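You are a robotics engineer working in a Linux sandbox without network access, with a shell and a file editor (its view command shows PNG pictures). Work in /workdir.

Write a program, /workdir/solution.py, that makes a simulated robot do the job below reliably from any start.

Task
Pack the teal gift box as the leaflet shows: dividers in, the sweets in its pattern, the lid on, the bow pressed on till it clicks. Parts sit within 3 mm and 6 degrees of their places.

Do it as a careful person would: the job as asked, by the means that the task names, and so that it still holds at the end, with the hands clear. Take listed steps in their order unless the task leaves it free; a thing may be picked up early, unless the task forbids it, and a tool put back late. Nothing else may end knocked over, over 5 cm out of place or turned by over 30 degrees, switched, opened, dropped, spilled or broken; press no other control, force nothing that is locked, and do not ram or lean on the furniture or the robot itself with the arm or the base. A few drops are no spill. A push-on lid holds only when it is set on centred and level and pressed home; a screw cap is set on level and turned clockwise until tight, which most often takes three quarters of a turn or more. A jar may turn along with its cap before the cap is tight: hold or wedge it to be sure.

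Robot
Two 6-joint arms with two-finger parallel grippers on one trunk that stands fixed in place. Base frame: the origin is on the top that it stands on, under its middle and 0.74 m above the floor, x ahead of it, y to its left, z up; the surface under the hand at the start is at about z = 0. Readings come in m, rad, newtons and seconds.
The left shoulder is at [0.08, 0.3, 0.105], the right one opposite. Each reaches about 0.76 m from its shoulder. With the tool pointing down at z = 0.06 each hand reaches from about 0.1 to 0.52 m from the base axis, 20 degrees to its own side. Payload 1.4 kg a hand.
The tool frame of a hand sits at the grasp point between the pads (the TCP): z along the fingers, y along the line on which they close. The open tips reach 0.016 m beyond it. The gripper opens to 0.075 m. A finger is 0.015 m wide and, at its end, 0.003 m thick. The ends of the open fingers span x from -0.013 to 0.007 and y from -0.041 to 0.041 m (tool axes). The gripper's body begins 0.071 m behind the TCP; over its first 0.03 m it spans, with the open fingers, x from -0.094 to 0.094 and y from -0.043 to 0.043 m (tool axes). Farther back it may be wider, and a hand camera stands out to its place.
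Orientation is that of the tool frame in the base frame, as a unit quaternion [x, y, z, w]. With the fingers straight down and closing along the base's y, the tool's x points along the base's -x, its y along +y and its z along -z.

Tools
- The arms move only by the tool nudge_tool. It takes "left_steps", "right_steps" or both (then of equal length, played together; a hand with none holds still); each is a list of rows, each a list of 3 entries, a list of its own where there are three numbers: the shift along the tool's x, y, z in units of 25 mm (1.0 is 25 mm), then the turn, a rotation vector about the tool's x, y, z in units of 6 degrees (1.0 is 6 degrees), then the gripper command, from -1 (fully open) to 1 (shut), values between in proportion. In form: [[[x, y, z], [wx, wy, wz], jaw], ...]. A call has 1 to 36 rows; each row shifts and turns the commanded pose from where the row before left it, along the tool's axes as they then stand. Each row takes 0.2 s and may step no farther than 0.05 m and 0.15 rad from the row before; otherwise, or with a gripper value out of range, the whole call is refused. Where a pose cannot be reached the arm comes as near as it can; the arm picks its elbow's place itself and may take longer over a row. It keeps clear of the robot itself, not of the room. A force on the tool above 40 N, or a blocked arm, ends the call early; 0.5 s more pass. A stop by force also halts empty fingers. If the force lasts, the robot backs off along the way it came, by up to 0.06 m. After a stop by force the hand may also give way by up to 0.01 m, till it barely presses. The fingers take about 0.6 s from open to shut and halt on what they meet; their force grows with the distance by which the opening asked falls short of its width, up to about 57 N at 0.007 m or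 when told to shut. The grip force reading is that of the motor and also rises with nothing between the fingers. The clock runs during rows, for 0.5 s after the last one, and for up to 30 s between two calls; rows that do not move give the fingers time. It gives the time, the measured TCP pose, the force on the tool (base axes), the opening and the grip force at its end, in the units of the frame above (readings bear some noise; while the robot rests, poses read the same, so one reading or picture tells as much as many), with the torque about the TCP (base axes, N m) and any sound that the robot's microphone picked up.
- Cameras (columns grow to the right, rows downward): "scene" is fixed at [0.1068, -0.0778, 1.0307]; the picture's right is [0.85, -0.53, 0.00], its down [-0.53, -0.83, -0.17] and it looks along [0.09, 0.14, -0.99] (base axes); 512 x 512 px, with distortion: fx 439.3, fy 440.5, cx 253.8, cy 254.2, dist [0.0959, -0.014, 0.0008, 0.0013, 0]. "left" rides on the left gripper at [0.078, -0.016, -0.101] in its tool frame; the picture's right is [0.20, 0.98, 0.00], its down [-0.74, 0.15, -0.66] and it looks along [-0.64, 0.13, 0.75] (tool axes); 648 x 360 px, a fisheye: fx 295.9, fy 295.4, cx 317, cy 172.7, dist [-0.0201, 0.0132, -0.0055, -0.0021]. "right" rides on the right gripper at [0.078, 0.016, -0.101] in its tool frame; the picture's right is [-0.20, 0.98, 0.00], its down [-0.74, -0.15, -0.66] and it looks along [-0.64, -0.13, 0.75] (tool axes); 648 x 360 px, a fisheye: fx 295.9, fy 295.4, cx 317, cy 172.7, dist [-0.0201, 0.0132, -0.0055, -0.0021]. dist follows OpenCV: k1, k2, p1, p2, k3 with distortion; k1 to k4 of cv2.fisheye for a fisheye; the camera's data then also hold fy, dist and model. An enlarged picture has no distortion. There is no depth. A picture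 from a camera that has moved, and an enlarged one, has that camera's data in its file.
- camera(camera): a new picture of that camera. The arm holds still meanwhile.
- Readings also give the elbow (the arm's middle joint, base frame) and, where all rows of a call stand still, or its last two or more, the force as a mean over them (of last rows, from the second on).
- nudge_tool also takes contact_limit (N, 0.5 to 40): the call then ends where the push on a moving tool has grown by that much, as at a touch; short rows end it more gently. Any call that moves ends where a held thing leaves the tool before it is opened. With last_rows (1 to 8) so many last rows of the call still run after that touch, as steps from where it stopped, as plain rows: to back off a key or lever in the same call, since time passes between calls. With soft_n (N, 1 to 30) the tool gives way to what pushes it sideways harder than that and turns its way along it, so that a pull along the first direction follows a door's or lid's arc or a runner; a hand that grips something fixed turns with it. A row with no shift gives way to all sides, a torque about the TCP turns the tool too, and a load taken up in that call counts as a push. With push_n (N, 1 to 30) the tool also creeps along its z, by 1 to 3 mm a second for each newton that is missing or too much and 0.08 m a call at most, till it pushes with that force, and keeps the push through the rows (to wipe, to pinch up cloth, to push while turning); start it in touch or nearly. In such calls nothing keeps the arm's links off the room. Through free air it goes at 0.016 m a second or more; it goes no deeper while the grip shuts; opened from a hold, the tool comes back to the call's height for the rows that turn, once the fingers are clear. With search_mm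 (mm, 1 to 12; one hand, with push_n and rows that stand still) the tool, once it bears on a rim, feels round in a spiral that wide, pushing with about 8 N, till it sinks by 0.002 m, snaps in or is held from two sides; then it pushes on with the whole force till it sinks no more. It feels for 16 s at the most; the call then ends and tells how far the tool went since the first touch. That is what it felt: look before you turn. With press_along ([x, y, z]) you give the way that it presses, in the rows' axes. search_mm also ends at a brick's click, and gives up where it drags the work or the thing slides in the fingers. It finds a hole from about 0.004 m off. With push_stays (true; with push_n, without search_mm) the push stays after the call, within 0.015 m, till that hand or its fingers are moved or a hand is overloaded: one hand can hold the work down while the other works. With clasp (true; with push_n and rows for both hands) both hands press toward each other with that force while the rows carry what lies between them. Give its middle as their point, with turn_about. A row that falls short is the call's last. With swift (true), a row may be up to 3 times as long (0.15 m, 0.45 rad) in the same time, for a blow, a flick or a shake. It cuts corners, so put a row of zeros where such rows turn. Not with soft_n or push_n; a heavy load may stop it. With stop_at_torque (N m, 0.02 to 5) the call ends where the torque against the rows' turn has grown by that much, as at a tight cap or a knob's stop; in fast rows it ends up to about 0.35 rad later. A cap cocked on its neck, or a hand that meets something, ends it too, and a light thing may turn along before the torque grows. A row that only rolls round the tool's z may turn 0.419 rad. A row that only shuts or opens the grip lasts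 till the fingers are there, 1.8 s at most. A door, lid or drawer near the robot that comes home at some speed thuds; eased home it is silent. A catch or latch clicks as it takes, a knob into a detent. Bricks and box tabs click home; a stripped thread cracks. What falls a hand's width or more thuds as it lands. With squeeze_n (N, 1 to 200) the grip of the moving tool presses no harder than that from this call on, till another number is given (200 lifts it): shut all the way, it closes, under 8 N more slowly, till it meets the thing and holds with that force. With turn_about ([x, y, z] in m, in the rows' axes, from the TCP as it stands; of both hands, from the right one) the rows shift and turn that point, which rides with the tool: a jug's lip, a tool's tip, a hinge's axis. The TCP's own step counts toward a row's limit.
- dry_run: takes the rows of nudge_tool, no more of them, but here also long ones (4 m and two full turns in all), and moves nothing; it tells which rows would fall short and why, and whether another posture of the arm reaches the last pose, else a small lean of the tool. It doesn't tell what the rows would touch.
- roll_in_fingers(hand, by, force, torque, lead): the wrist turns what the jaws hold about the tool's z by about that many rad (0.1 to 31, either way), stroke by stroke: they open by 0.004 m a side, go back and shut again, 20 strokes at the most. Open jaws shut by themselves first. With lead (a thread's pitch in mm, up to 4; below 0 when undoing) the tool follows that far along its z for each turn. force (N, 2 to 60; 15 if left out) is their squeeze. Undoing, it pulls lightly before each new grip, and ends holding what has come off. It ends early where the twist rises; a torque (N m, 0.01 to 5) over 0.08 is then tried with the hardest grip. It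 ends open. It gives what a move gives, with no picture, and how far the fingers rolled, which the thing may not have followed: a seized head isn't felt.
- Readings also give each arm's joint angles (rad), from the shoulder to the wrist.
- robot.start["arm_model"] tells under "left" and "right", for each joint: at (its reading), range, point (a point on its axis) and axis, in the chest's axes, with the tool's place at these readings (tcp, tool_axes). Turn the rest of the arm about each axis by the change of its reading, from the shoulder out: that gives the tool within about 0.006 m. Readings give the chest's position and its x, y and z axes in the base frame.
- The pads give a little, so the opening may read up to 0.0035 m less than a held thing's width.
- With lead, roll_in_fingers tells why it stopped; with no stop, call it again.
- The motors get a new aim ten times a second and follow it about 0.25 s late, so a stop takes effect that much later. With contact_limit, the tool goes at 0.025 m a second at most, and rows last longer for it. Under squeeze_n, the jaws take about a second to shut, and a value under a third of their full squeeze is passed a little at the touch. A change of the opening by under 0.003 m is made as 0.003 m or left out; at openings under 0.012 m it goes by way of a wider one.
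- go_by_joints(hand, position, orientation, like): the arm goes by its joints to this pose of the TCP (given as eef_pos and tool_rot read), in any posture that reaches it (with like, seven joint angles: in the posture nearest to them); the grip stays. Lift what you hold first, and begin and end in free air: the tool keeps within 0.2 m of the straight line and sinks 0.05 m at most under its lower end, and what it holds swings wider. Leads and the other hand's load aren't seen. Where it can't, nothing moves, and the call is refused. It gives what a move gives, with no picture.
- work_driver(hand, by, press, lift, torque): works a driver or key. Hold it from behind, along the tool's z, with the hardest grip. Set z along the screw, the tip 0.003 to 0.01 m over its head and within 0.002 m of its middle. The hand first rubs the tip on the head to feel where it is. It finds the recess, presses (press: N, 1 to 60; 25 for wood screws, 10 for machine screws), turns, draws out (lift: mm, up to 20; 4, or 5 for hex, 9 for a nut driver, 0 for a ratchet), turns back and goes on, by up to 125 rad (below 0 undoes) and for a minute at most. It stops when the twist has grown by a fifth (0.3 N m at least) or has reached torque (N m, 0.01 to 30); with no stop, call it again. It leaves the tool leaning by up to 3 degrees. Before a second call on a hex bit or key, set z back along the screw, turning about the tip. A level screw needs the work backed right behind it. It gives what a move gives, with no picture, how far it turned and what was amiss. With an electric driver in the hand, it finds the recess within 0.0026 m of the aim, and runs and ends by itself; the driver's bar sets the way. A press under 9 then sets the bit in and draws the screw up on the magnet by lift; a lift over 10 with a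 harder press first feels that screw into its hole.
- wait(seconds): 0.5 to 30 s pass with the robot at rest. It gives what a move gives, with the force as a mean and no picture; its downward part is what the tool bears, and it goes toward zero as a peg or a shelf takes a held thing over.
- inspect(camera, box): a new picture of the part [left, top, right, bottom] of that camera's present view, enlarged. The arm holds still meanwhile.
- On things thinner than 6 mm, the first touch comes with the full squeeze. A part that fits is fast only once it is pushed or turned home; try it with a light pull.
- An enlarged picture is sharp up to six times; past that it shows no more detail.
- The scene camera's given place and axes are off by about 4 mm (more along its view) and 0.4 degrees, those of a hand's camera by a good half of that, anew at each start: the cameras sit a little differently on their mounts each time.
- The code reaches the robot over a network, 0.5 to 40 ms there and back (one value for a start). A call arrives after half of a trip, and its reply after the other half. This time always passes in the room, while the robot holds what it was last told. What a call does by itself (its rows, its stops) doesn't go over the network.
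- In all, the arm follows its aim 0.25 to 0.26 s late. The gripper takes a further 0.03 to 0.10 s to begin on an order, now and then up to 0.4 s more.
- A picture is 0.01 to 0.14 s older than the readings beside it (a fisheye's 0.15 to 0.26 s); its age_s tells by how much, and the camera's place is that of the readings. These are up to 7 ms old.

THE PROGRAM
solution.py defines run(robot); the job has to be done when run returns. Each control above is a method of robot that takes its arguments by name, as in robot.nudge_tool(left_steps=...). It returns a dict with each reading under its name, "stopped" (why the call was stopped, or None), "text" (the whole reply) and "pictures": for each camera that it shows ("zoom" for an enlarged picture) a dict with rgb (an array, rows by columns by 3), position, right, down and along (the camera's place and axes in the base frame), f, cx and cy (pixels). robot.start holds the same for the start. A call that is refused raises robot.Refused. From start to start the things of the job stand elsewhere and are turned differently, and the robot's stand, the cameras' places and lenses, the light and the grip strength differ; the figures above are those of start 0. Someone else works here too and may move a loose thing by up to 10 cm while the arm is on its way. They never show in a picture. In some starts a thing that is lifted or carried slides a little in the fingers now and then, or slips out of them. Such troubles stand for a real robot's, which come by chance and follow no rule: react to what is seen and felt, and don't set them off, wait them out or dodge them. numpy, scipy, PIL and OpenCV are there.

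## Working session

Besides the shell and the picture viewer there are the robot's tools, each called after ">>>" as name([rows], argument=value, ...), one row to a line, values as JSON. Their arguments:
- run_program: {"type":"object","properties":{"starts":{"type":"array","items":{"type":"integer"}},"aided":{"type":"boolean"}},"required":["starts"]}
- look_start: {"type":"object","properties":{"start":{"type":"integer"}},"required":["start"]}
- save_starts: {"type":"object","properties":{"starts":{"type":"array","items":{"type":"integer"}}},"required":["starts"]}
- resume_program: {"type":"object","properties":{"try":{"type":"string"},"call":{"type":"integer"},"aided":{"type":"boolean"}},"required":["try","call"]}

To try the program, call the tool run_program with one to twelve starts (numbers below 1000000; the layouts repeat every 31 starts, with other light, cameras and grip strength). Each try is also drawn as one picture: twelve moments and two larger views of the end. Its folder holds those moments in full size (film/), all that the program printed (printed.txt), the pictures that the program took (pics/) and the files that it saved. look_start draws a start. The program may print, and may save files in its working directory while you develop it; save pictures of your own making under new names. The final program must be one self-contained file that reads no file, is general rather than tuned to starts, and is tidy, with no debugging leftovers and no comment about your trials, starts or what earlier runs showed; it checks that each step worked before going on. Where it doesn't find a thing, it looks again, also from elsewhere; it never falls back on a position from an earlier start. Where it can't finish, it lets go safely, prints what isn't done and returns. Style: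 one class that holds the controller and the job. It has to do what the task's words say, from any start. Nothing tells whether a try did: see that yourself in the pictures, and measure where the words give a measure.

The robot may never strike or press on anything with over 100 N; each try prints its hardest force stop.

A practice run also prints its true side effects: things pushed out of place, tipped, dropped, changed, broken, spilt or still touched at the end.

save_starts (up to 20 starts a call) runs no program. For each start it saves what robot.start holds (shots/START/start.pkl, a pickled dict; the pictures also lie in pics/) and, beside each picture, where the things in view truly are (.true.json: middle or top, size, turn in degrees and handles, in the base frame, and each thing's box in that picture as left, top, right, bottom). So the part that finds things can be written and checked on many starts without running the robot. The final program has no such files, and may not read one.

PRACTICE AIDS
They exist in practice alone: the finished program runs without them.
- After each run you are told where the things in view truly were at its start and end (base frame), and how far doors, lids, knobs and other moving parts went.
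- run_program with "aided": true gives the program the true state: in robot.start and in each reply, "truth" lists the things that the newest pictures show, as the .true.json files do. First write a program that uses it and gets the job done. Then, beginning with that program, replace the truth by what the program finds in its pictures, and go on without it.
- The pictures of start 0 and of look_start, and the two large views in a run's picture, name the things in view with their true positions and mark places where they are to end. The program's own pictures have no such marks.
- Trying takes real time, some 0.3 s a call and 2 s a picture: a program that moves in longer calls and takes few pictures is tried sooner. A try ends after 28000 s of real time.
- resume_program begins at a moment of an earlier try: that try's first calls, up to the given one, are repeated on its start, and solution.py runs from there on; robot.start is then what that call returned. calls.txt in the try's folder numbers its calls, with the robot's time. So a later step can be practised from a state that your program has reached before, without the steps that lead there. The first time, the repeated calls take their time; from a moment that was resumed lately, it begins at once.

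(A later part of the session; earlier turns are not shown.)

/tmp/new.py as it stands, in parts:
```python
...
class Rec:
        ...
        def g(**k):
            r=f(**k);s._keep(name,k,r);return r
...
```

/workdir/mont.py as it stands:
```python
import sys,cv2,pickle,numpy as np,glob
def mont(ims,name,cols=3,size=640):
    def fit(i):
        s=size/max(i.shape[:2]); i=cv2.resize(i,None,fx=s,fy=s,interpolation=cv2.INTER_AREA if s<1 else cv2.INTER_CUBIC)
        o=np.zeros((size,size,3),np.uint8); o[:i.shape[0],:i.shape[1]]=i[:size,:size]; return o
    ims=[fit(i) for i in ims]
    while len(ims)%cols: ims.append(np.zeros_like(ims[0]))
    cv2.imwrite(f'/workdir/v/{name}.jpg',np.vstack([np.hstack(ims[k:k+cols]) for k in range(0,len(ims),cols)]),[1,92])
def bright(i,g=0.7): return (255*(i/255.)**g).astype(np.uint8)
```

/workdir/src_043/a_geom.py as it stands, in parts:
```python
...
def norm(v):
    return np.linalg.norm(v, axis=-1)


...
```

>>> run_program(starts=[343,345,348,351,352,354,356,358,359,361,362,364], aided=false)

```text
start 343: the program ran to its end; ended at 1421 s after 841 calls; force stops 0; side effects: none; picture: runs/043_start343/film.png
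truly, at the start (base frame, m): teal gift box middle [0.213, 0.071, 0.013], turned -168.0 degrees; long divider middle [0.32, 0.321, 0.017], turned -87.0 degrees; long divider middle [0.355, 0.323, 0.017], turned -87.0 degrees; short divider middle [0.39, 0.325, 0.017], turned -87.0 degrees; short divider middle [0.424, 0.327, 0.017], turned -87.0 degrees; short divider middle [0.459, 0.329, 0.017], turned -87.0 degrees; chocolate sweet middle [0.314, -0.169, 0.019], turned -80.0 degrees; chocolate sweet middle [0.324, -0.228, 0.019], turned -43.0 degrees; chocolate sweet middle [0.335, -0.287, 0.019], turned -6.0 degrees; chocolate sweet middle [0.345, -0.346, 0.019], turned 31.0 degrees; coconut sweet middle [0.373, -0.159, 0.019], turned -43.0 degrees; coconut sweet middle [0.384, -0.218, 0.019], turned -6.0 degrees; coconut sweet middle [0.394, -0.277, 0.019], turned 31.0 degrees; coconut sweet middle [0.404, -0.336, 0.019], turned 68.0 degrees; pink sweet middle [0.432, -0.148, 0.019], turned -6.0 degrees; pink sweet middle [0.443, -0.208, 0.019], turned 31.0 degrees
truly, at the end (base frame, m): teal gift box middle [0.215, 0.07, 0.013], turned -168.0 degrees; long divider middle [0.21, 0.093, 0.014], turned -168.0 degrees; long divider middle [0.219, 0.047, 0.014], turned -168.0 degrees; short divider middle [0.261, 0.08, 0.014], turned 102.0 degrees; short divider middle [0.215, 0.07, 0.014], turned 102.0 degrees; short divider middle [0.168, 0.06, 0.014], turned 102.0 degrees; chocolate sweet middle [0.293, 0.037, 0.02], turned -143.0 degrees; chocolate sweet middle [0.275, 0.13, 0.02], turned 88.0 degrees; chocolate sweet middle [0.156, 0.01, 0.02], turned 51.0 degrees; chocolate sweet middle [0.137, 0.102, 0.02], turned 57.0 degrees; coconut sweet middle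 [0.284, 0.086, 0.02], turned 28.0 degrees; coconut sweet middle [0.147, 0.055, 0.02], turned 51.0 degrees; coconut sweet middle [0.246, 0.03, 0.02], turned 87.0 degrees; coconut sweet middle [0.181, 0.111, 0.02], turned 176.0 degrees; pink sweet middle [0.201, 0.02, 0.02], turned 66.0 degrees; pink sweet middle [0.192, 0.065, 0.02], turned 72.0 degrees
The gift box is packed.

start 345: the program ran to its end; ended at 1428 s after 778 calls; force stops 0; side effects: none; picture: runs/043_start345/film.png
truly, at the start (base frame, m): teal gift box middle [0.249, 0.219, 0.013], turned 133.0 degrees; long divider middle [0.143, 0.488, 0.017], turned -98.0 degrees; long divider middle [0.177, 0.484, 0.017], turned -98.0 degrees; short divider middle [0.212, 0.479, 0.017], turned -98.0 degrees; short divider middle [0.247, 0.474, 0.017], turned -98.0 degrees; short divider middle [0.281, 0.469, 0.017], turned -98.0 degrees; chocolate sweet middle [0.193, 0.005, 0.019], turned -88.0 degrees; chocolate sweet middle [0.196, -0.055, 0.019], turned -51.0 degrees; chocolate sweet middle [0.198, -0.115, 0.019], turned -14.0 degrees; chocolate sweet middle [0.201, -0.175, 0.019], turned 23.0 degrees; coconut sweet middle [0.253, 0.007, 0.019], turned -51.0 degrees; coconut sweet middle [0.256, -0.053, 0.019], turned -14.0 degrees; coconut sweet middle [0.258, -0.113, 0.019], turned 23.0 degrees; coconut sweet middle [0.261, -0.173, 0.019], turned 60.0 degrees; pink sweet middle [0.313, 0.009, 0.019], turned -14.0 degrees; pink sweet middle [0.316, -0.051, 0.019], turned 23.0 degrees
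truly, at the end (base frame, m): teal gift box middle [0.248, 0.22, 0.013], turned 133.0 degrees; long divider middle [0.265, 0.236, 0.014], turned 133.0 degrees; long divider middle [0.231, 0.204, 0.014], turned 133.0 degrees; short divider middle [0.28, 0.185, 0.014], turned -137.0 degrees; short divider middle [0.248, 0.219, 0.014], turned -137.0 degrees; short divider middle [0.216, 0.254, 0.014], turned -137.0 degrees; chocolate sweet middle [0.331, 0.199, 0.02], turned -75.0 degrees; chocolate sweet middle [0.166, 0.239, 0.02], turned 98.0 degrees; chocolate sweet middle [0.235, 0.303, 0.02], turned 104.0 degrees; chocolate sweet middle [0.262, 0.135, 0.02], turned 52.0 degrees; coconut sweet middle [0.267, 0.268, 0.02], turned 7.0 degrees; coconut sweet middle [0.199, 0.272, 0.02], turned -91.0 degrees; coconut sweet middle [0.296, 0.168, 0.02], turned 36.0 degrees; coconut sweet middle [0.23, 0.17, 0.02], turned 73.0 degrees; pink sweet middle [0.231, 0.237, 0.02], turned -16.0 degrees; pink sweet middle [0.3, 0.234, 0.02], turned 36.0 degrees
The gift box is packed.

start 348: the program ran to its end; ended at 1491 s after 806 calls; force stops 0; side effects: none; picture: runs/043_start348/film.png
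truly, at the start (base frame, m): teal gift box middle [0.228, 0.124, 0.013], turned 77.0 degrees; long divider middle [0.184, 0.367, 0.017], turned -87.0 degrees; long divider middle [0.219, 0.369, 0.017], turned -87.0 degrees; short divider middle [0.253, 0.371, 0.017], turned -87.0 degrees; short divider middle [0.288, 0.373, 0.017], turned -87.0 degrees; short divider middle [0.323, 0.375, 0.017], turned -87.0 degrees; chocolate sweet middle [0.239, -0.107, 0.019], turned -91.0 degrees; chocolate sweet middle [0.238, -0.167, 0.019], turned -54.0 degrees; chocolate sweet middle [0.237, -0.227, 0.019], turned -17.0 degrees; chocolate sweet middle [0.236, -0.287, 0.019], turned 20.0 degrees; coconut sweet middle [0.299, -0.108, 0.019], turned -54.0 degrees; coconut sweet middle [0.298, -0.168, 0.019], turned -17.0 degrees; coconut sweet middle [0.297, -0.228, 0.019], turned 20.0 degrees; coconut sweet middle [0.296, -0.288, 0.019], turned 57.0 degrees; pink sweet middle [0.359, -0.109, 0.019], turned -17.0 degrees; pink sweet middle [0.358, -0.169, 0.019], turned 20.0 degrees
truly, at the end (base frame, m): teal gift box middle [0.229, 0.128, 0.013], turned 78.0 degrees; long divider middle [0.252, 0.123, 0.014], turned 78.0 degrees; long divider middle [0.206, 0.133, 0.014], turned 78.0 degrees; short divider middle [0.239, 0.174, 0.014], turned 168.0 degrees; short divider middle [0.229, 0.128, 0.014], turned 168.0 degrees; short divider middle [0.218, 0.082, 0.014], turned 168.0 degrees; chocolate sweet middle [0.197, 0.207, 0.02], turned -134.0 degrees; chocolate sweet middle [0.168, 0.069, 0.02], turned -23.0 degrees; chocolate sweet middle [0.259, 0.049, 0.02], turned 0.0 degrees; chocolate sweet middle [0.289, 0.188, 0.02], turned 126.0 degrees; coconut sweet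 middle [0.246, 0.197, 0.02], turned -6.0 degrees; coconut sweet middle [0.28, 0.143, 0.02], turned 31.0 degrees; coconut sweet middle [0.179, 0.117, 0.02], turned -8.0 degrees; coconut sweet middle [0.214, 0.059, 0.02], turned 134.0 degrees; pink sweet middle [0.27, 0.095, 0.02], turned 30.0 degrees; pink sweet middle [0.223, 0.105, 0.02], turned 63.0 degrees
The gift box is packed.

start 351: the program ran to its end; ended at 1590 s after 845 calls; force stops 0; side effects: none; picture: runs/043_start351/film.png
truly, at the start (base frame, m): teal gift box middle [0.208, 0.238, 0.013], turned -93.0 degrees; long divider middle [0.204, 0.467, 0.017], turned -64.0 degrees; long divider middle [0.236, 0.482, 0.017], turned -64.0 degrees; short divider middle [0.267, 0.498, 0.017], turned -64.0 degrees; short divider middle [0.299, 0.513, 0.017], turned -64.0 degrees; short divider middle [0.33, 0.528, 0.017], turned -64.0 degrees; chocolate sweet middle [0.185, 0.005, 0.019], turned -100.0 degrees; chocolate sweet middle [0.174, -0.054, 0.019], turned -63.0 degrees; chocolate sweet middle [0.163, -0.113, 0.019], turned -26.0 degrees; chocolate sweet middle [0.152, -0.172, 0.019], turned 11.0 degrees; coconut sweet middle [0.244, -0.005, 0.019], turned -63.0 degrees; coconut sweet middle [0.233, -0.064, 0.019], turned -26.0 degrees; coconut sweet middle [0.222, -0.123, 0.019], turned 11.0 degrees; coconut sweet middle [0.211, -0.182, 0.019], turned 48.0 degrees; pink sweet middle [0.303, -0.016, 0.019], turned -26.0 degrees; pink sweet middle [0.292, -0.075, 0.019], turned 11.0 degrees
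truly, at the end (base frame, m): teal gift box middle [0.206, 0.239, 0.013], turned -93.0 degrees; long divider middle [0.183, 0.24, 0.014], turned 87.0 degrees; long divider middle [0.229, 0.238, 0.014], turned 87.0 degrees; short divider middle [0.208, 0.286, 0.014], turned 177.0 degrees; short divider middle [0.206, 0.239, 0.014], turned 177.0 degrees; short divider middle [0.204, 0.192, 0.014], turned 177.0 degrees; chocolate sweet middle [0.257, 0.307, 0.02], turned -44.0 degrees; chocolate sweet middle [0.163, 0.311, 0.02], turned -33.0 degrees; chocolate sweet middle [0.251, 0.166, 0.02], turned 46.0 degrees; chocolate sweet middle [0.156, 0.17, 0.02], turned 83.0 degrees; coconut sweet middle [0.16, 0.217, 0.02], turned -6.0 degrees; coconut sweet middle [0.21, 0.31, 0.02], turned 167.0 degrees; coconut sweet middle [0.254, 0.261, 0.02], turned 83.0 degrees; coconut sweet middle [0.203, 0.169, 0.02], turned 121.0 degrees; pink sweet middle [0.207, 0.263, 0.02], turned 103.0 degrees; pink sweet middle [0.16, 0.265, 0.02], turned -18.0 degrees
The gift box is packed.

start 352: the program ran to its end; ended at 1576 s after 881 calls; force stops 0; side effects: none; picture: runs/043_start352/film.png
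truly, at the start (base frame, m): teal gift box middle [0.265, -0.041, 0.013], turned -82.0 degrees; long divider middle [0.235, 0.29, 0.017], turned -119.0 degrees; long divider middle [0.266, 0.273, 0.017], turned -119.0 degrees; short divider middle [0.297, 0.256, 0.017], turned -119.0 degrees; short divider middle [0.327, 0.24, 0.017], turned -119.0 degrees; short divider middle [0.358, 0.223, 0.017], turned -119.0 degrees; chocolate sweet middle [0.218, -0.242, 0.019], turned -98.0 degrees; chocolate sweet middle [0.209, -0.301, 0.019], turned -61.0 degrees; chocolate sweet middle [0.2, -0.36, 0.019], turned -24.0 degrees; chocolate sweet middle [0.192, -0.42, 0.019], turned 13.0 degrees; coconut sweet middle [0.277, -0.25, 0.019], turned -61.0 degrees; coconut sweet middle [0.268, -0.31, 0.019], turned -24.0 degrees; coconut sweet middle [0.26, -0.369, 0.019], turned 13.0 degrees; coconut sweet middle [0.251, -0.428, 0.019], turned 50.0 degrees; pink sweet middle [0.337, -0.259, 0.019], turned -24.0 degrees; pink sweet middle [0.328, -0.319, 0.019], turned 13.0 degrees
truly, at the end (base frame, m): teal gift box middle [0.266, -0.04, 0.013], turned -82.0 degrees; long divider middle [0.289, -0.037, 0.014], turned 98.0 degrees; long divider middle [0.243, -0.044, 0.014], turned 98.0 degrees; short divider middle [0.273, -0.087, 0.014], turned -172.0 degrees; short divider middle [0.265, -0.04, 0.014], turned -172.0 degrees; short divider middle [0.259, 0.006, 0.014], turned -172.0 degrees; chocolate sweet middle [0.302, 0.035, 0.02], turned 0.0 degrees; chocolate sweet middle [0.229, -0.117, 0.02], turned 17.0 degrees; chocolate sweet middle [0.209, 0.022, 0.02], turned 89.0 degrees; chocolate sweet middle [0.32, -0.104, 0.02], turned 128.0 degrees; coconut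 sweet middle [0.276, -0.11, 0.02], turned -22.0 degrees; coconut sweet middle [0.222, -0.071, 0.02], turned 30.0 degrees; coconut sweet middle [0.309, -0.01, 0.02], turned 36.0 degrees; coconut sweet middle [0.256, 0.031, 0.02], turned -138.0 degrees; pink sweet middle [0.314, -0.058, 0.02], turned 14.0 degrees; pink sweet middle [0.216, -0.024, 0.02], turned 48.0 degrees
The gift box is packed.

start 354: the program ran to its end; ended at 1456 s after 764 calls; force stops 0; side effects: none; picture: runs/043_start354/film.png
truly, at the start (base frame, m): teal gift box middle [0.277, -0.006, 0.013], turned -95.0 degrees; long divider middle [0.267, 0.226, 0.017], turned -76.0 degrees; long divider middle [0.301, 0.235, 0.017], turned -76.0 degrees; short divider middle [0.335, 0.243, 0.017], turned -76.0 degrees; short divider middle [0.369, 0.252, 0.017], turned -76.0 degrees; short divider middle [0.403, 0.26, 0.017], turned -76.0 degrees; chocolate sweet middle [0.19, -0.239, 0.019], turned -80.0 degrees; chocolate sweet middle [0.201, -0.299, 0.019], turned -43.0 degrees; chocolate sweet middle [0.211, -0.358, 0.019], turned -6.0 degrees; chocolate sweet middle [0.221, -0.417, 0.019], turned 31.0 degrees; coconut sweet middle [0.249, -0.229, 0.019], turned -43.0 degrees; coconut sweet middle [0.26, -0.288, 0.019], turned -6.0 degrees; coconut sweet middle [0.27, -0.348, 0.019], turned 31.0 degrees; coconut sweet middle [0.28, -0.407, 0.019], turned 68.0 degrees; pink sweet middle [0.309, -0.219, 0.019], turned -6.0 degrees; pink sweet middle [0.319, -0.278, 0.019], turned 31.0 degrees
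truly, at the end (base frame, m): teal gift box middle [0.277, -0.009, 0.013], turned -96.0 degrees; long divider middle [0.254, -0.006, 0.014], turned -96.0 degrees; long divider middle [0.3, -0.011, 0.014], turned -96.0 degrees; short divider middle [0.282, 0.038, 0.014], turned -6.0 degrees; short divider middle [0.277, -0.009, 0.014], turned -6.0 degrees; short divider middle [0.272, -0.056, 0.014], turned -6.0 degrees; chocolate sweet middle [0.238, 0.066, 0.02], turned 63.0 degrees; chocolate sweet middle [0.222, -0.075, 0.02], turned 70.0 degrees; chocolate sweet middle [0.33, 0.056, 0.02], turned 137.0 degrees; chocolate sweet middle [0.316, -0.083, 0.02], turned 114.0 degrees; coconut sweet middle [0.269, -0.08, 0.02], turned -14.0 degrees; coconut sweet middle [0.228, -0.027, 0.02], turned 32.0 degrees; coconut sweet middle [0.327, 0.011, 0.02], turned 39.0 degrees; coconut sweet middle [0.285, 0.061, 0.02], turned 91.0 degrees; pink sweet middle [0.32, -0.038, 0.02], turned 18.0 degrees; pink sweet middle [0.233, 0.02, 0.02], turned 114.0 degrees
The gift box is packed.

start 356: the program ran to its end; ended at 1269 s after 715 calls; force stops 0; side effects: none; picture: runs/043_start356/film.png
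truly, at the start (base frame, m): teal gift box middle [0.252, 0.186, 0.013], turned 88.0 degrees; long divider middle [0.143, 0.427, 0.017], turned -77.0 degrees; long divider middle [0.177, 0.434, 0.017], turned -77.0 degrees; short divider middle [0.211, 0.442, 0.017], turned -77.0 degrees; short divider middle [0.246, 0.45, 0.017], turned -77.0 degrees; short divider middle [0.28, 0.457, 0.017], turned -77.0 degrees; chocolate sweet middle [0.168, 0.02, 0.019], turned -89.0 degrees; chocolate sweet middle [0.168, -0.04, 0.019], turned -52.0 degrees; chocolate sweet middle [0.169, -0.1, 0.019], turned -15.0 degrees; chocolate sweet middle [0.17, -0.16, 0.019], turned 22.0 degrees; coconut sweet middle [0.228, 0.02, 0.019], turned -52.0 degrees; coconut sweet middle [0.228, -0.04, 0.019], turned -15.0 degrees; coconut sweet middle [0.229, -0.1, 0.019], turned 22.0 degrees; coconut sweet middle [0.23, -0.16, 0.019], turned 59.0 degrees; pink sweet middle [0.288, 0.021, 0.019], turned -15.0 degrees; pink sweet middle [0.288, -0.039, 0.019], turned 22.0 degrees
truly, at the end (base frame, m): teal gift box middle [0.253, 0.188, 0.013], turned 88.0 degrees; long divider middle [0.23, 0.189, 0.014], turned 88.0 degrees; long divider middle [0.277, 0.187, 0.014], turned 88.0 degrees; short divider middle [0.255, 0.235, 0.014], turned 178.0 degrees; short divider middle [0.253, 0.188, 0.014], turned 178.0 degrees; short divider middle [0.252, 0.141, 0.014], turned 178.0 degrees; chocolate sweet middle [0.298, 0.116, 0.02], turned -61.0 degrees; chocolate sweet middle [0.207, 0.258, 0.02], turned 66.0 degrees; chocolate sweet middle [0.301, 0.256, 0.02], turned 58.0 degrees; chocolate sweet middle [0.204, 0.12, 0.02], turned 79.0 degrees; coconut sweet middle [0.256, 0.259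, 0.02], turned 6.0 degrees; coconut sweet middle [0.206, 0.166, 0.02], turned 73.0 degrees; coconut sweet middle [0.302, 0.209, 0.02], turned 79.0 degrees; coconut sweet middle [0.251, 0.117, 0.02], turned 102.0 degrees; pink sweet middle [0.253, 0.164, 0.02], turned -32.0 degrees; pink sweet middle [0.206, 0.213, 0.02], turned 79.0 degrees
The gift box is packed.

start 358: the program ran to its end; ended at 1535 s after 857 calls; force stops 0; side effects: none; picture: runs/043_start358/film.png
truly, at the start (base frame, m): teal gift box middle [0.183, 0.046, 0.013], turned 169.0 degrees; long divider middle [0.2, 0.349, 0.017], turned -89.0 degrees; long divider middle [0.235, 0.349, 0.017], turned -89.0 degrees; short divider middle [0.27, 0.349, 0.017], turned -89.0 degrees; short divider middle [0.305, 0.35, 0.017], turned -89.0 degrees; short divider middle [0.34, 0.35, 0.017], turned -89.0 degrees; chocolate sweet middle [0.237, -0.128, 0.019], turned -110.0 degrees; chocolate sweet middle [0.216, -0.185, 0.019], turned -73.0 degrees; chocolate sweet middle [0.196, -0.241, 0.019], turned -36.0 degrees; chocolate sweet middle [0.175, -0.297, 0.019], turned 1.0 degrees; coconut sweet middle [0.293, -0.149, 0.019], turned -73.0 degrees; coconut sweet middle [0.273, -0.205, 0.019], turned -36.0 degrees; coconut sweet middle [0.252, -0.262, 0.019], turned 1.0 degrees; coconut sweet middle [0.231, -0.318, 0.019], turned 38.0 degrees; pink sweet middle [0.35, -0.17, 0.019], turned -36.0 degrees; pink sweet middle [0.329, -0.226, 0.019], turned 1.0 degrees
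truly, at the end (base frame, m): teal gift box middle [0.184, 0.039, 0.013], turned 170.0 degrees; long divider middle [0.18, 0.016, 0.014], turned 170.0 degrees; long divider middle [0.188, 0.062, 0.014], turned 170.0 degrees; short divider middle [0.231, 0.031, 0.014], turned 80.0 degrees; short divider middle [0.184, 0.039, 0.014], turned 80.0 degrees; short divider middle [0.138, 0.048, 0.014], turned 80.0 degrees; chocolate sweet middle [0.123, 0.098, 0.02], turned -136.0 degrees; chocolate sweet middle [0.107, 0.008, 0.02], turned -159.0 degrees; chocolate sweet middle [0.263, 0.072, 0.02], turned 58.0 degrees; chocolate sweet middle [0.246, -0.019, 0.02], turned -145.0 degrees; coconut sweet middle [0.115, 0.051, 0.02], turned -160.0 degrees; coconut sweet middle [0.199, -0.011, 0.02], turned 13.0 degrees; coconut sweet middle [0.17, 0.09, 0.02], turned -25.0 degrees; coconut sweet middle [0.255, 0.026, 0.02], turned 147.0 degrees; pink sweet middle [0.207, 0.033, 0.02], turned 10.0 degrees; pink sweet middle [0.216, 0.081, 0.02], turned -26.0 degrees
The gift box is packed.

start 359: the program ran to its end; ended at 1681 s after 970 calls; force stops 0; side effects: none; picture: runs/043_start359/film.png
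truly, at the start (base frame, m): teal gift box middle [0.238, 0.276, 0.013], turned -172.0 degrees; long divider middle [0.097, 0.547, 0.017], turned -95.0 degrees; long divider middle [0.132, 0.544, 0.017], turned -95.0 degrees; short divider middle [0.166, 0.541, 0.017], turned -95.0 degrees; short divider middle [0.201, 0.539, 0.017], turned -95.0 degrees; short divider middle [0.236, 0.536, 0.017], turned -95.0 degrees; chocolate sweet middle [0.281, 0.053, 0.019], turned -71.0 degrees; chocolate sweet middle [0.3, -0.004, 0.019], turned -34.0 degrees; chocolate sweet middle [0.32, -0.061, 0.019], turned 3.0 degrees; chocolate sweet middle [0.339, -0.117, 0.019], turned 40.0 degrees; coconut sweet middle [0.337, 0.072, 0.019], turned -34.0 degrees; coconut sweet middle [0.357, 0.016, 0.019], turned 3.0 degrees; coconut sweet middle [0.376, -0.041, 0.019], turned 40.0 degrees; coconut sweet middle [0.396, -0.098, 0.019], turned 77.0 degrees; pink sweet middle [0.394, 0.092, 0.019], turned 3.0 degrees; pink sweet middle [0.414, 0.035, 0.019], turned 40.0 degrees
truly, at the end (base frame, m): teal gift box middle [0.237, 0.277, 0.013], turned -172.0 degrees; long divider middle [0.234, 0.301, 0.014], turned -172.0 degrees; long divider middle [0.241, 0.254, 0.014], turned -172.0 degrees; short divider middle [0.237, 0.277, 0.014], turned 98.0 degrees; short divider middle [0.284, 0.284, 0.014], turned 98.0 degrees; short divider middle [0.191, 0.271, 0.014], turned 98.0 degrees; chocolate sweet middle [0.16, 0.313, 0.02], turned 112.0 degrees; chocolate sweet middle [0.174, 0.221, 0.02], turned -40.0 degrees; chocolate sweet middle [0.313, 0.241, 0.02], turned 72.0 degrees; chocolate sweet middle [0.301, 0.335, 0.02], turned 109.0 degrees; coconut sweet middle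 [0.167, 0.268, 0.02], turned -69.0 degrees; coconut sweet middle [0.206, 0.321, 0.02], turned 10.0 degrees; coconut sweet middle [0.268, 0.233, 0.02], turned 47.0 degrees; coconut sweet middle [0.309, 0.289, 0.02], turned 131.0 degrees; pink sweet middle [0.215, 0.274, 0.02], turned -34.0 degrees; pink sweet middle [0.222, 0.228, 0.02], turned 80.0 degrees
The gift box is packed.

start 361: the program ran to its end; ended at 1518 s after 832 calls; force stops 0; side effects: none; picture: runs/043_start361/film.png
truly, at the start (base frame, m): teal gift box middle [0.256, 0.162, 0.013], turned 169.0 degrees; long divider middle [0.282, 0.365, 0.017], turned -81.0 degrees; long divider middle [0.317, 0.37, 0.017], turned -81.0 degrees; short divider middle [0.351, 0.375, 0.017], turned -81.0 degrees; short divider middle [0.386, 0.38, 0.017], turned -81.0 degrees; short divider middle [0.42, 0.386, 0.017], turned -81.0 degrees; chocolate sweet middle [0.173, -0.121, 0.019], turned -72.0 degrees; chocolate sweet middle [0.191, -0.178, 0.019], turned -35.0 degrees; chocolate sweet middle [0.21, -0.235, 0.019], turned 2.0 degrees; chocolate sweet middle [0.228, -0.292, 0.019], turned 39.0 degrees; coconut sweet middle [0.23, -0.102, 0.019], turned -35.0 degrees; coconut sweet middle [0.248, -0.159, 0.019], turned 2.0 degrees; coconut sweet middle [0.267, -0.217, 0.019], turned 39.0 degrees; coconut sweet middle [0.285, -0.274, 0.019], turned 76.0 degrees; pink sweet middle [0.287, -0.084, 0.019], turned 2.0 degrees; pink sweet middle [0.306, -0.141, 0.019], turned 39.0 degrees
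truly, at the end (base frame, m): teal gift box middle [0.258, 0.163, 0.013], turned 169.0 degrees; long divider middle [0.254, 0.14, 0.014], turned 169.0 degrees; long divider middle [0.263, 0.186, 0.014], turned 169.0 degrees; short divider middle [0.304, 0.154, 0.014], turned 79.0 degrees; short divider middle [0.258, 0.163, 0.014], turned 79.0 degrees; short divider middle [0.212, 0.172, 0.014], turned 79.0 degrees; chocolate sweet middle [0.199, 0.222, 0.02], turned 83.0 degrees; chocolate sweet middle [0.337, 0.195, 0.02], turned 29.0 degrees; chocolate sweet middle [0.18, 0.131, 0.02], turned 96.0 degrees; chocolate sweet middle [0.318, 0.103, 0.02], turned 148.0 degrees; coconut sweet middle [0.244, 0.214, 0.02], turned -60.0 degrees; coconut sweet middle [0.328, 0.149, 0.02], turned 66.0 degrees; coconut sweet middle [0.273, 0.113, 0.02], turned 103.0 degrees; coconut sweet middle [0.188, 0.178, 0.02], turned 155.0 degrees; pink sweet middle [0.291, 0.204, 0.02], turned 141.0 degrees; pink sweet middle [0.281, 0.159, 0.02], turned 93.0 degrees
The gift box is packed.

start 362: the program ran to its end; ended at 1730 s after 944 calls; force stops 0; side effects: none; picture: runs/043_start362/film.png
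truly, at the start (base frame, m): teal gift box middle [0.162, -0.065, 0.013], turned 98.0 degrees; long divider middle [0.179, 0.202, 0.017], turned -80.0 degrees; long divider middle [0.213, 0.208, 0.017], turned -80.0 degrees; short divider middle [0.248, 0.214, 0.017], turned -80.0 degrees; short divider middle [0.282, 0.221, 0.017], turned -80.0 degrees; short divider middle [0.317, 0.227, 0.017], turned -80.0 degrees; chocolate sweet middle [0.305, -0.236, 0.019], turned -109.0 degrees; chocolate sweet middle [0.286, -0.293, 0.019], turned -72.0 degrees; chocolate sweet middle [0.267, -0.35, 0.019], turned -35.0 degrees; chocolate sweet middle [0.247, -0.407, 0.019], turned 2.0 degrees; coconut sweet middle [0.362, -0.255, 0.019], turned -72.0 degrees; coconut sweet middle [0.343, -0.312, 0.019], turned -35.0 degrees; coconut sweet middle [0.323, -0.369, 0.019], turned 2.0 degrees; coconut sweet middle [0.304, -0.426, 0.019], turned 39.0 degrees; pink sweet middle [0.419, -0.274, 0.019], turned -35.0 degrees; pink sweet middle [0.399, -0.331, 0.019], turned 2.0 degrees
truly, at the end (base frame, m): teal gift box middle [0.163, -0.069, 0.013], turned 98.0 degrees; long divider middle [0.14, -0.072, 0.014], turned -82.0 degrees; long divider middle [0.187, -0.066, 0.014], turned -82.0 degrees; short divider middle [0.163, -0.069, 0.014], turned 8.0 degrees; short divider middle [0.157, -0.022, 0.014], turned -172.0 degrees; short divider middle [0.17, -0.116, 0.014], turned 8.0 degrees; chocolate sweet middle [0.108, -0.007, 0.02], turned 34.0 degrees; chocolate sweet middle [0.199, 0.007, 0.02], turned -19.0 degrees; chocolate sweet middle [0.218, -0.133, 0.02], turned 34.0 degrees; chocolate sweet middle [0.127, -0.147, 0.02], turned 85.0 degrees; coconut sweet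 middle [0.154, 0.002, 0.02], turned -20.0 degrees; coconut sweet middle [0.206, -0.039, 0.02], turned 107.0 degrees; coconut sweet middle [0.173, -0.139, 0.02], turned 69.0 degrees; coconut sweet middle [0.121, -0.1, 0.02], turned 77.0 degrees; pink sweet middle [0.166, -0.093, 0.02], turned 26.0 degrees; pink sweet middle [0.212, -0.087, 0.02], turned 100.0 degrees
The gift box is packed.

start 364: the program ran to its end; ended at 1568 s after 856 calls; force stops 0; side effects: none; picture: runs/043_start364/film.png
truly, at the start (base frame, m): teal gift box middle [0.244, 0.012, 0.013], turned -178.0 degrees; long divider middle [0.17, 0.307, 0.017], turned -115.0 degrees; long divider middle [0.201, 0.292, 0.017], turned -115.0 degrees; short divider middle [0.233, 0.277, 0.017], turned -115.0 degrees; short divider middle [0.265, 0.263, 0.017], turned -115.0 degrees; short divider middle [0.296, 0.248, 0.017], turned -115.0 degrees; chocolate sweet middle [0.356, -0.18, 0.019], turned -95.0 degrees; chocolate sweet middle [0.35, -0.239, 0.019], turned -58.0 degrees; chocolate sweet middle [0.345, -0.299, 0.019], turned -21.0 degrees; chocolate sweet middle [0.34, -0.359, 0.019], turned 16.0 degrees; coconut sweet middle [0.416, -0.185, 0.019], turned -58.0 degrees; coconut sweet middle [0.41, -0.245, 0.019], turned -21.0 degrees; coconut sweet middle [0.405, -0.305, 0.019], turned 16.0 degrees; coconut sweet middle [0.4, -0.364, 0.019], turned 53.0 degrees; pink sweet middle [0.475, -0.19, 0.019], turned -21.0 degrees; pink sweet middle [0.47, -0.25, 0.019], turned 16.0 degrees
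truly, at the end (base frame, m): teal gift box middle [0.244, 0.013, 0.013], turned -178.0 degrees; long divider middle [0.243, 0.036, 0.014], turned -178.0 degrees; long divider middle [0.245, -0.011, 0.014], turned -178.0 degrees; short divider middle [0.291, 0.014, 0.014], turned 92.0 degrees; short divider middle [0.243, 0.012, 0.014], turned 92.0 degrees; short divider middle [0.197, 0.011, 0.014], turned 92.0 degrees; chocolate sweet middle [0.313, 0.06, 0.02], turned -17.0 degrees; chocolate sweet middle [0.174, -0.038, 0.02], turned -26.0 degrees; chocolate sweet middle [0.316, -0.032, 0.02], turned 26.0 degrees; chocolate sweet middle [0.172, 0.059, 0.02], turned 123.0 degrees; coconut sweet middle [0.268, -0.033, 0.02], turned -26.0 degrees; coconut sweet middle [0.314, 0.015, 0.02], turned 100.0 degrees; coconut sweet middle [0.173, 0.012, 0.02], turned 107.0 degrees; coconut sweet middle [0.219, 0.06, 0.02], turned 70.0 degrees; pink sweet middle [0.265, 0.061, 0.02], turned 11.0 degrees; pink sweet middle [0.222, -0.034, 0.02], turned 44.0 degrees
The gift box is packed.
```

```bash
cd /workdir && ls runs/043_start343 runs/043_start343/film; cat runs/043_start343/printed.txt | head; cat > t90.py <<'E'
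import numpy as np
from scipy.optimize import least_squares
R={
343:"215 70 -168|210 93 219 47 261 80 215 70 168 60|293 37 275 130 156 10 137 102 284 86 147 55 246 30 181 111 201 20 192 65",
345:"248 220 133|265 236 231 204 280 185 248 219 216 254|331 199 166 239 235 303 262 135 267 268 199 272 296 168 230 170 231 237 300 234",
348:"229 128 78|252 123 206 133 239 174 229 128 218 82|197 207 168 69 259 49 289 188 246 197 280 143 179 117 214 59 270 95 223 105",
351:"206 239 -93|183 240 229 238 208 286 206 239 204 192|257 307 163 311 251 166 156 170 160 217 210 310 254 261 203 169 207 263 160 265",
352:"266 -40 -82|289 -37 243 -44 273 -87 265 -40 259 6|302 35 229 -117 209 22 320 -104 276 -110 222 -71 309 -10 256 31 314 -58 216 -24",
354:"277 -9 -96|254 -6 300 -11 282 38 277 -9 272 -56|238 66 222 -75 330 56 316 -83 269 -80 228 -27 327 11 285 61 320 -38 233 20",
356:"253 188 88|230 189 277 187 255 235 253 188 252 141|298 116 207 258 301 256 204 120 256 259 206 166 302 209 251 117 253 164 206 213",
358:"184 39 170|180 16 188 62 231 31 184 39 138 48|123 98 107 8 263 72 246 -19 115 51 199 -11 170 90 255 26 207 33 216 81",
359:"237 277 -172|234 301 241 254 237 277 284 284 191 271|160 313 174 221 313 241 301 335 167 268 206 321 268 233 309 289 215 274 222 228",
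361:"258 163 169|254 140 263 186 304 154 258 163 212 172|199 222 337 195 180 131 318 103 244 214 328 149 273 113 188 178 291 204 281 159",
362:"163 -69 98|140 -72 187 -66 163 -69 157 -22 170 -116|108 -7 199 7 218 -133 127 -147 154 2 206 -39 173 -139 121 -100 166 -93 212 -87",
364:"244 13 -178|243 36 245 -11 291 14 243 12 197 11|313 60 174 -38 316 -32 172 59 268 -33 314 15 173 12 219 60 265 61 222 -34"}
def report(R):
  D=np.array([(0,23.5),(0,-23.5),(47,0),(0,0),(-47,0)]);C=np.array([(x,y) for y in(47,0,-47) for x in(-70.5,-23.5,23.5,70.5)])
  for s,t in R.items():
    b,d,w=[np.array(x.split(),float) for x in t.split('|')];d=d.reshape(-1,2);w=w.reshape(-1,2)
    def loc(p,q): a=np.radians(q[2]);return (p-q[:2])@np.array([[np.cos(a),-np.sin(a)],[np.sin(a),np.cos(a)]])
    def near(p,S): i=np.linalg.norm(p[:,None]-S,axis=2).argmin(1);return p-S[i],i
    q=least_squares(lambda q:np.r_[(q-b),near(loc(d,q),D)[0].ravel()],b).x
    e,i=near(loc(w,q),C);g=['p']*12
    for k,j in enumerate(i): g[j]='CCCCKKKKPP'[k]
    print(s,'div %.1f'%np.linalg.norm(near(loc(d,q),D)[0],axis=1).max(),'sweets',np.linalg.norm(e,axis=1).round(1),''.join(g).upper()=='CKPCKPPKCPKC' ,''.join(g))
report(R)
E
python t90.py
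```

```text
runs/043_start343:
calls.txt
film
film.png
pics
printed.txt
solution.py

runs/043_start343/film:
00_0s.png
01_63s.png
02_96s.png
03_161s.png
04_238s.png
05_338s.png
06_433s.png
07_611s.png
08_870s.png
09_1151s.png
10_1278s.png
11_1421s.png
The gift box is packed.
343 div 0.7 sweets [1.7 1.2 0.8 1.2 1.4 1.4 1.8 0.9 0.9 0.3] True CKPCKpPKCpKC
345 div 0.7 sweets [1.2 0.5 0.7 1.1 1.1 1.2 0.1 0.6 1.  1.7] True CKpCKpPKCPKC
348 div 0.7 sweets [1.2 0.4 0.5 1.6 2.  2.2 2.1 0.4 0.4 0.8] True CKpCKPpKCPKC
351 div 0.5 sweets [0.8 0.9 1.4 0.8 2.2 0.9 0.7 0.5 0.5 0.4] True CKpCKPpKCPKC
352 div 0.9 sweets [1.3 0.6 0.6 2.7 0.1 0.9 0.3 1.6 2.2 0.1] True CKPCKppKCPKC
354 div 0.5 sweets [0.4 1.3 1.2 0.9 1.2 0.3 1.6 0.6 1.5 0.6] True CKPCKppKCPKC
356 div 0.3 sweets [0.1 2.7 1.9 0.8 0.6 0.5 1.2 0.5 0.7 1.2] True CKPCKPpKCpKC
358 div 0.6 sweets [0.1 2.7 1.5 0.9 0.6 0.2 0.8 1.6 2.  0.5] True CKpCKPpKCPKC
359 div 0.5 sweets [1.4 0.1 0.8 1.3 0.7 1.5 1.4 2.6 0.9 1.4] True CKPCKpPKCpKC
361 div 0.3 sweets [1.2 0.9 0.6 0.5 0.4 0.8 1.  1.8 1.  0.6] True CKpCKPpKCPKC
362 div 0.5 sweets [1.7 1.3 1.6 1.8 1.2 0.8 0.2 1.7 0.9 1.6] True CKpCKPpKCPKC
364 div 1.0 sweets [1.9 1.5 0.1 2.  1.1 0.3 2.  1.4 1.  1.3] True CKPCKppKCPKC
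```

View /workdir/runs/043_start358/film.png

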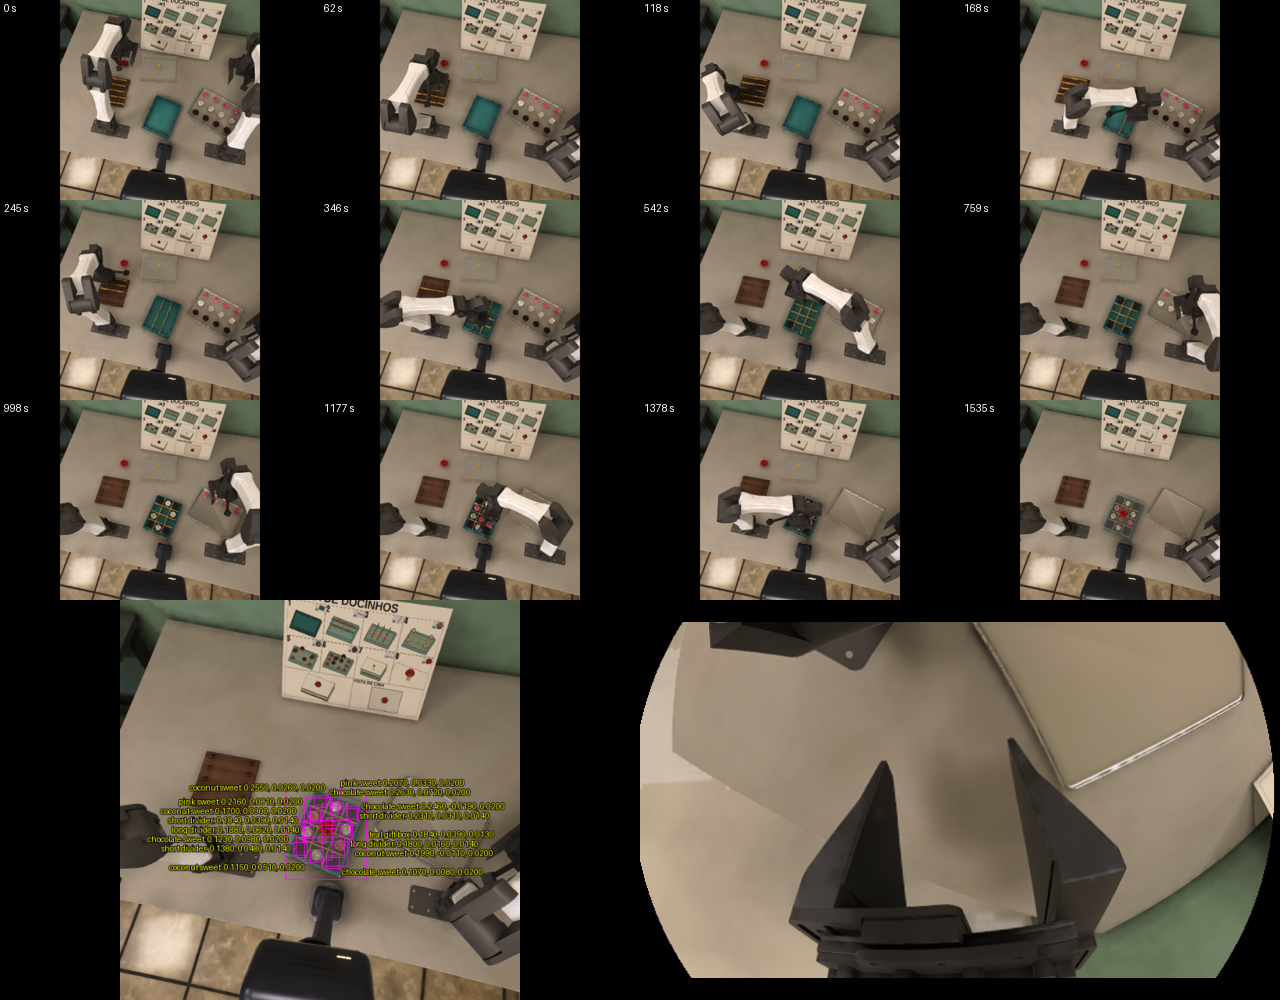

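```bash
cd /workdir && python - <<'E'
from mont import *
import cv2,glob
S=[343,345,348,351,352,354,356,358,359,361,362,364]
a=[];b=[]
for s in S:
    fs=sorted(glob.glob(f'runs/043_start{s}/pics/*.png'),key=lambda f:int(f.split('/')[-1].split('_')[0]))
    print(s,[f.split('/')[-1] for f in fs[-2:]],len(fs))
    for L,f in((a,fs[-2]),(b,fs[-1])):
        im=bright(cv2.imread(f));cv2.putText(im,str(s),(5,30),0,1,(255,255,255),2);L.append(im)
mont(a,'a',4,400);mont(b,'b',4,400)
E
for s in 343 345 348 351 352 354 356 358 359 361 362 364; do echo $s dry_runs $(grep -c dry_run runs/043_start$s/calls.txt) : $(grep dry_run runs/043_start$s/calls.txt | awk '{print $1}' | tr '\n' ' '); done
```

```text
343 ['890_zoom.png', '891_zoom.png'] 375
345 ['830_zoom.png', '831_zoom.png'] 349
348 ['858_zoom.png', '859_zoom.png'] 365
351 ['898_zoom.png', '899_zoom.png'] 362
352 ['935_zoom.png', '936_zoom.png'] 418
354 ['815_zoom.png', '816_zoom.png'] 327
356 ['764_zoom.png', '765_zoom.png'] 308
358 ['910_zoom.png', '911_zoom.png'] 388
359 ['1025_zoom.png', '1026_zoom.png'] 453
361 ['884_zoom.png', '885_zoom.png'] 374
362 ['1001_zoom.png', '1002_zoom.png'] 449
364 ['908_zoom.png', '909_zoom.png'] 386
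343 dry_runs 3 : 796 826 830
345 dry_runs 3 : 730 763 767
348 dry_runs 3 : 755 791 795
351 dry_runs 3 : 796 830 834
352 dry_runs 3 : 825 866 870
354 dry_runs 3 : 717 749 753
356 dry_runs 3 : 667 700 704
358 dry_runs 3 : 803 842 846
359 dry_runs 3 : 919 955 959
361 dry_runs 3 : 768 817 821
362 dry_runs 3 : 895 929 933
364 dry_runs 3 : 803 841 845
```

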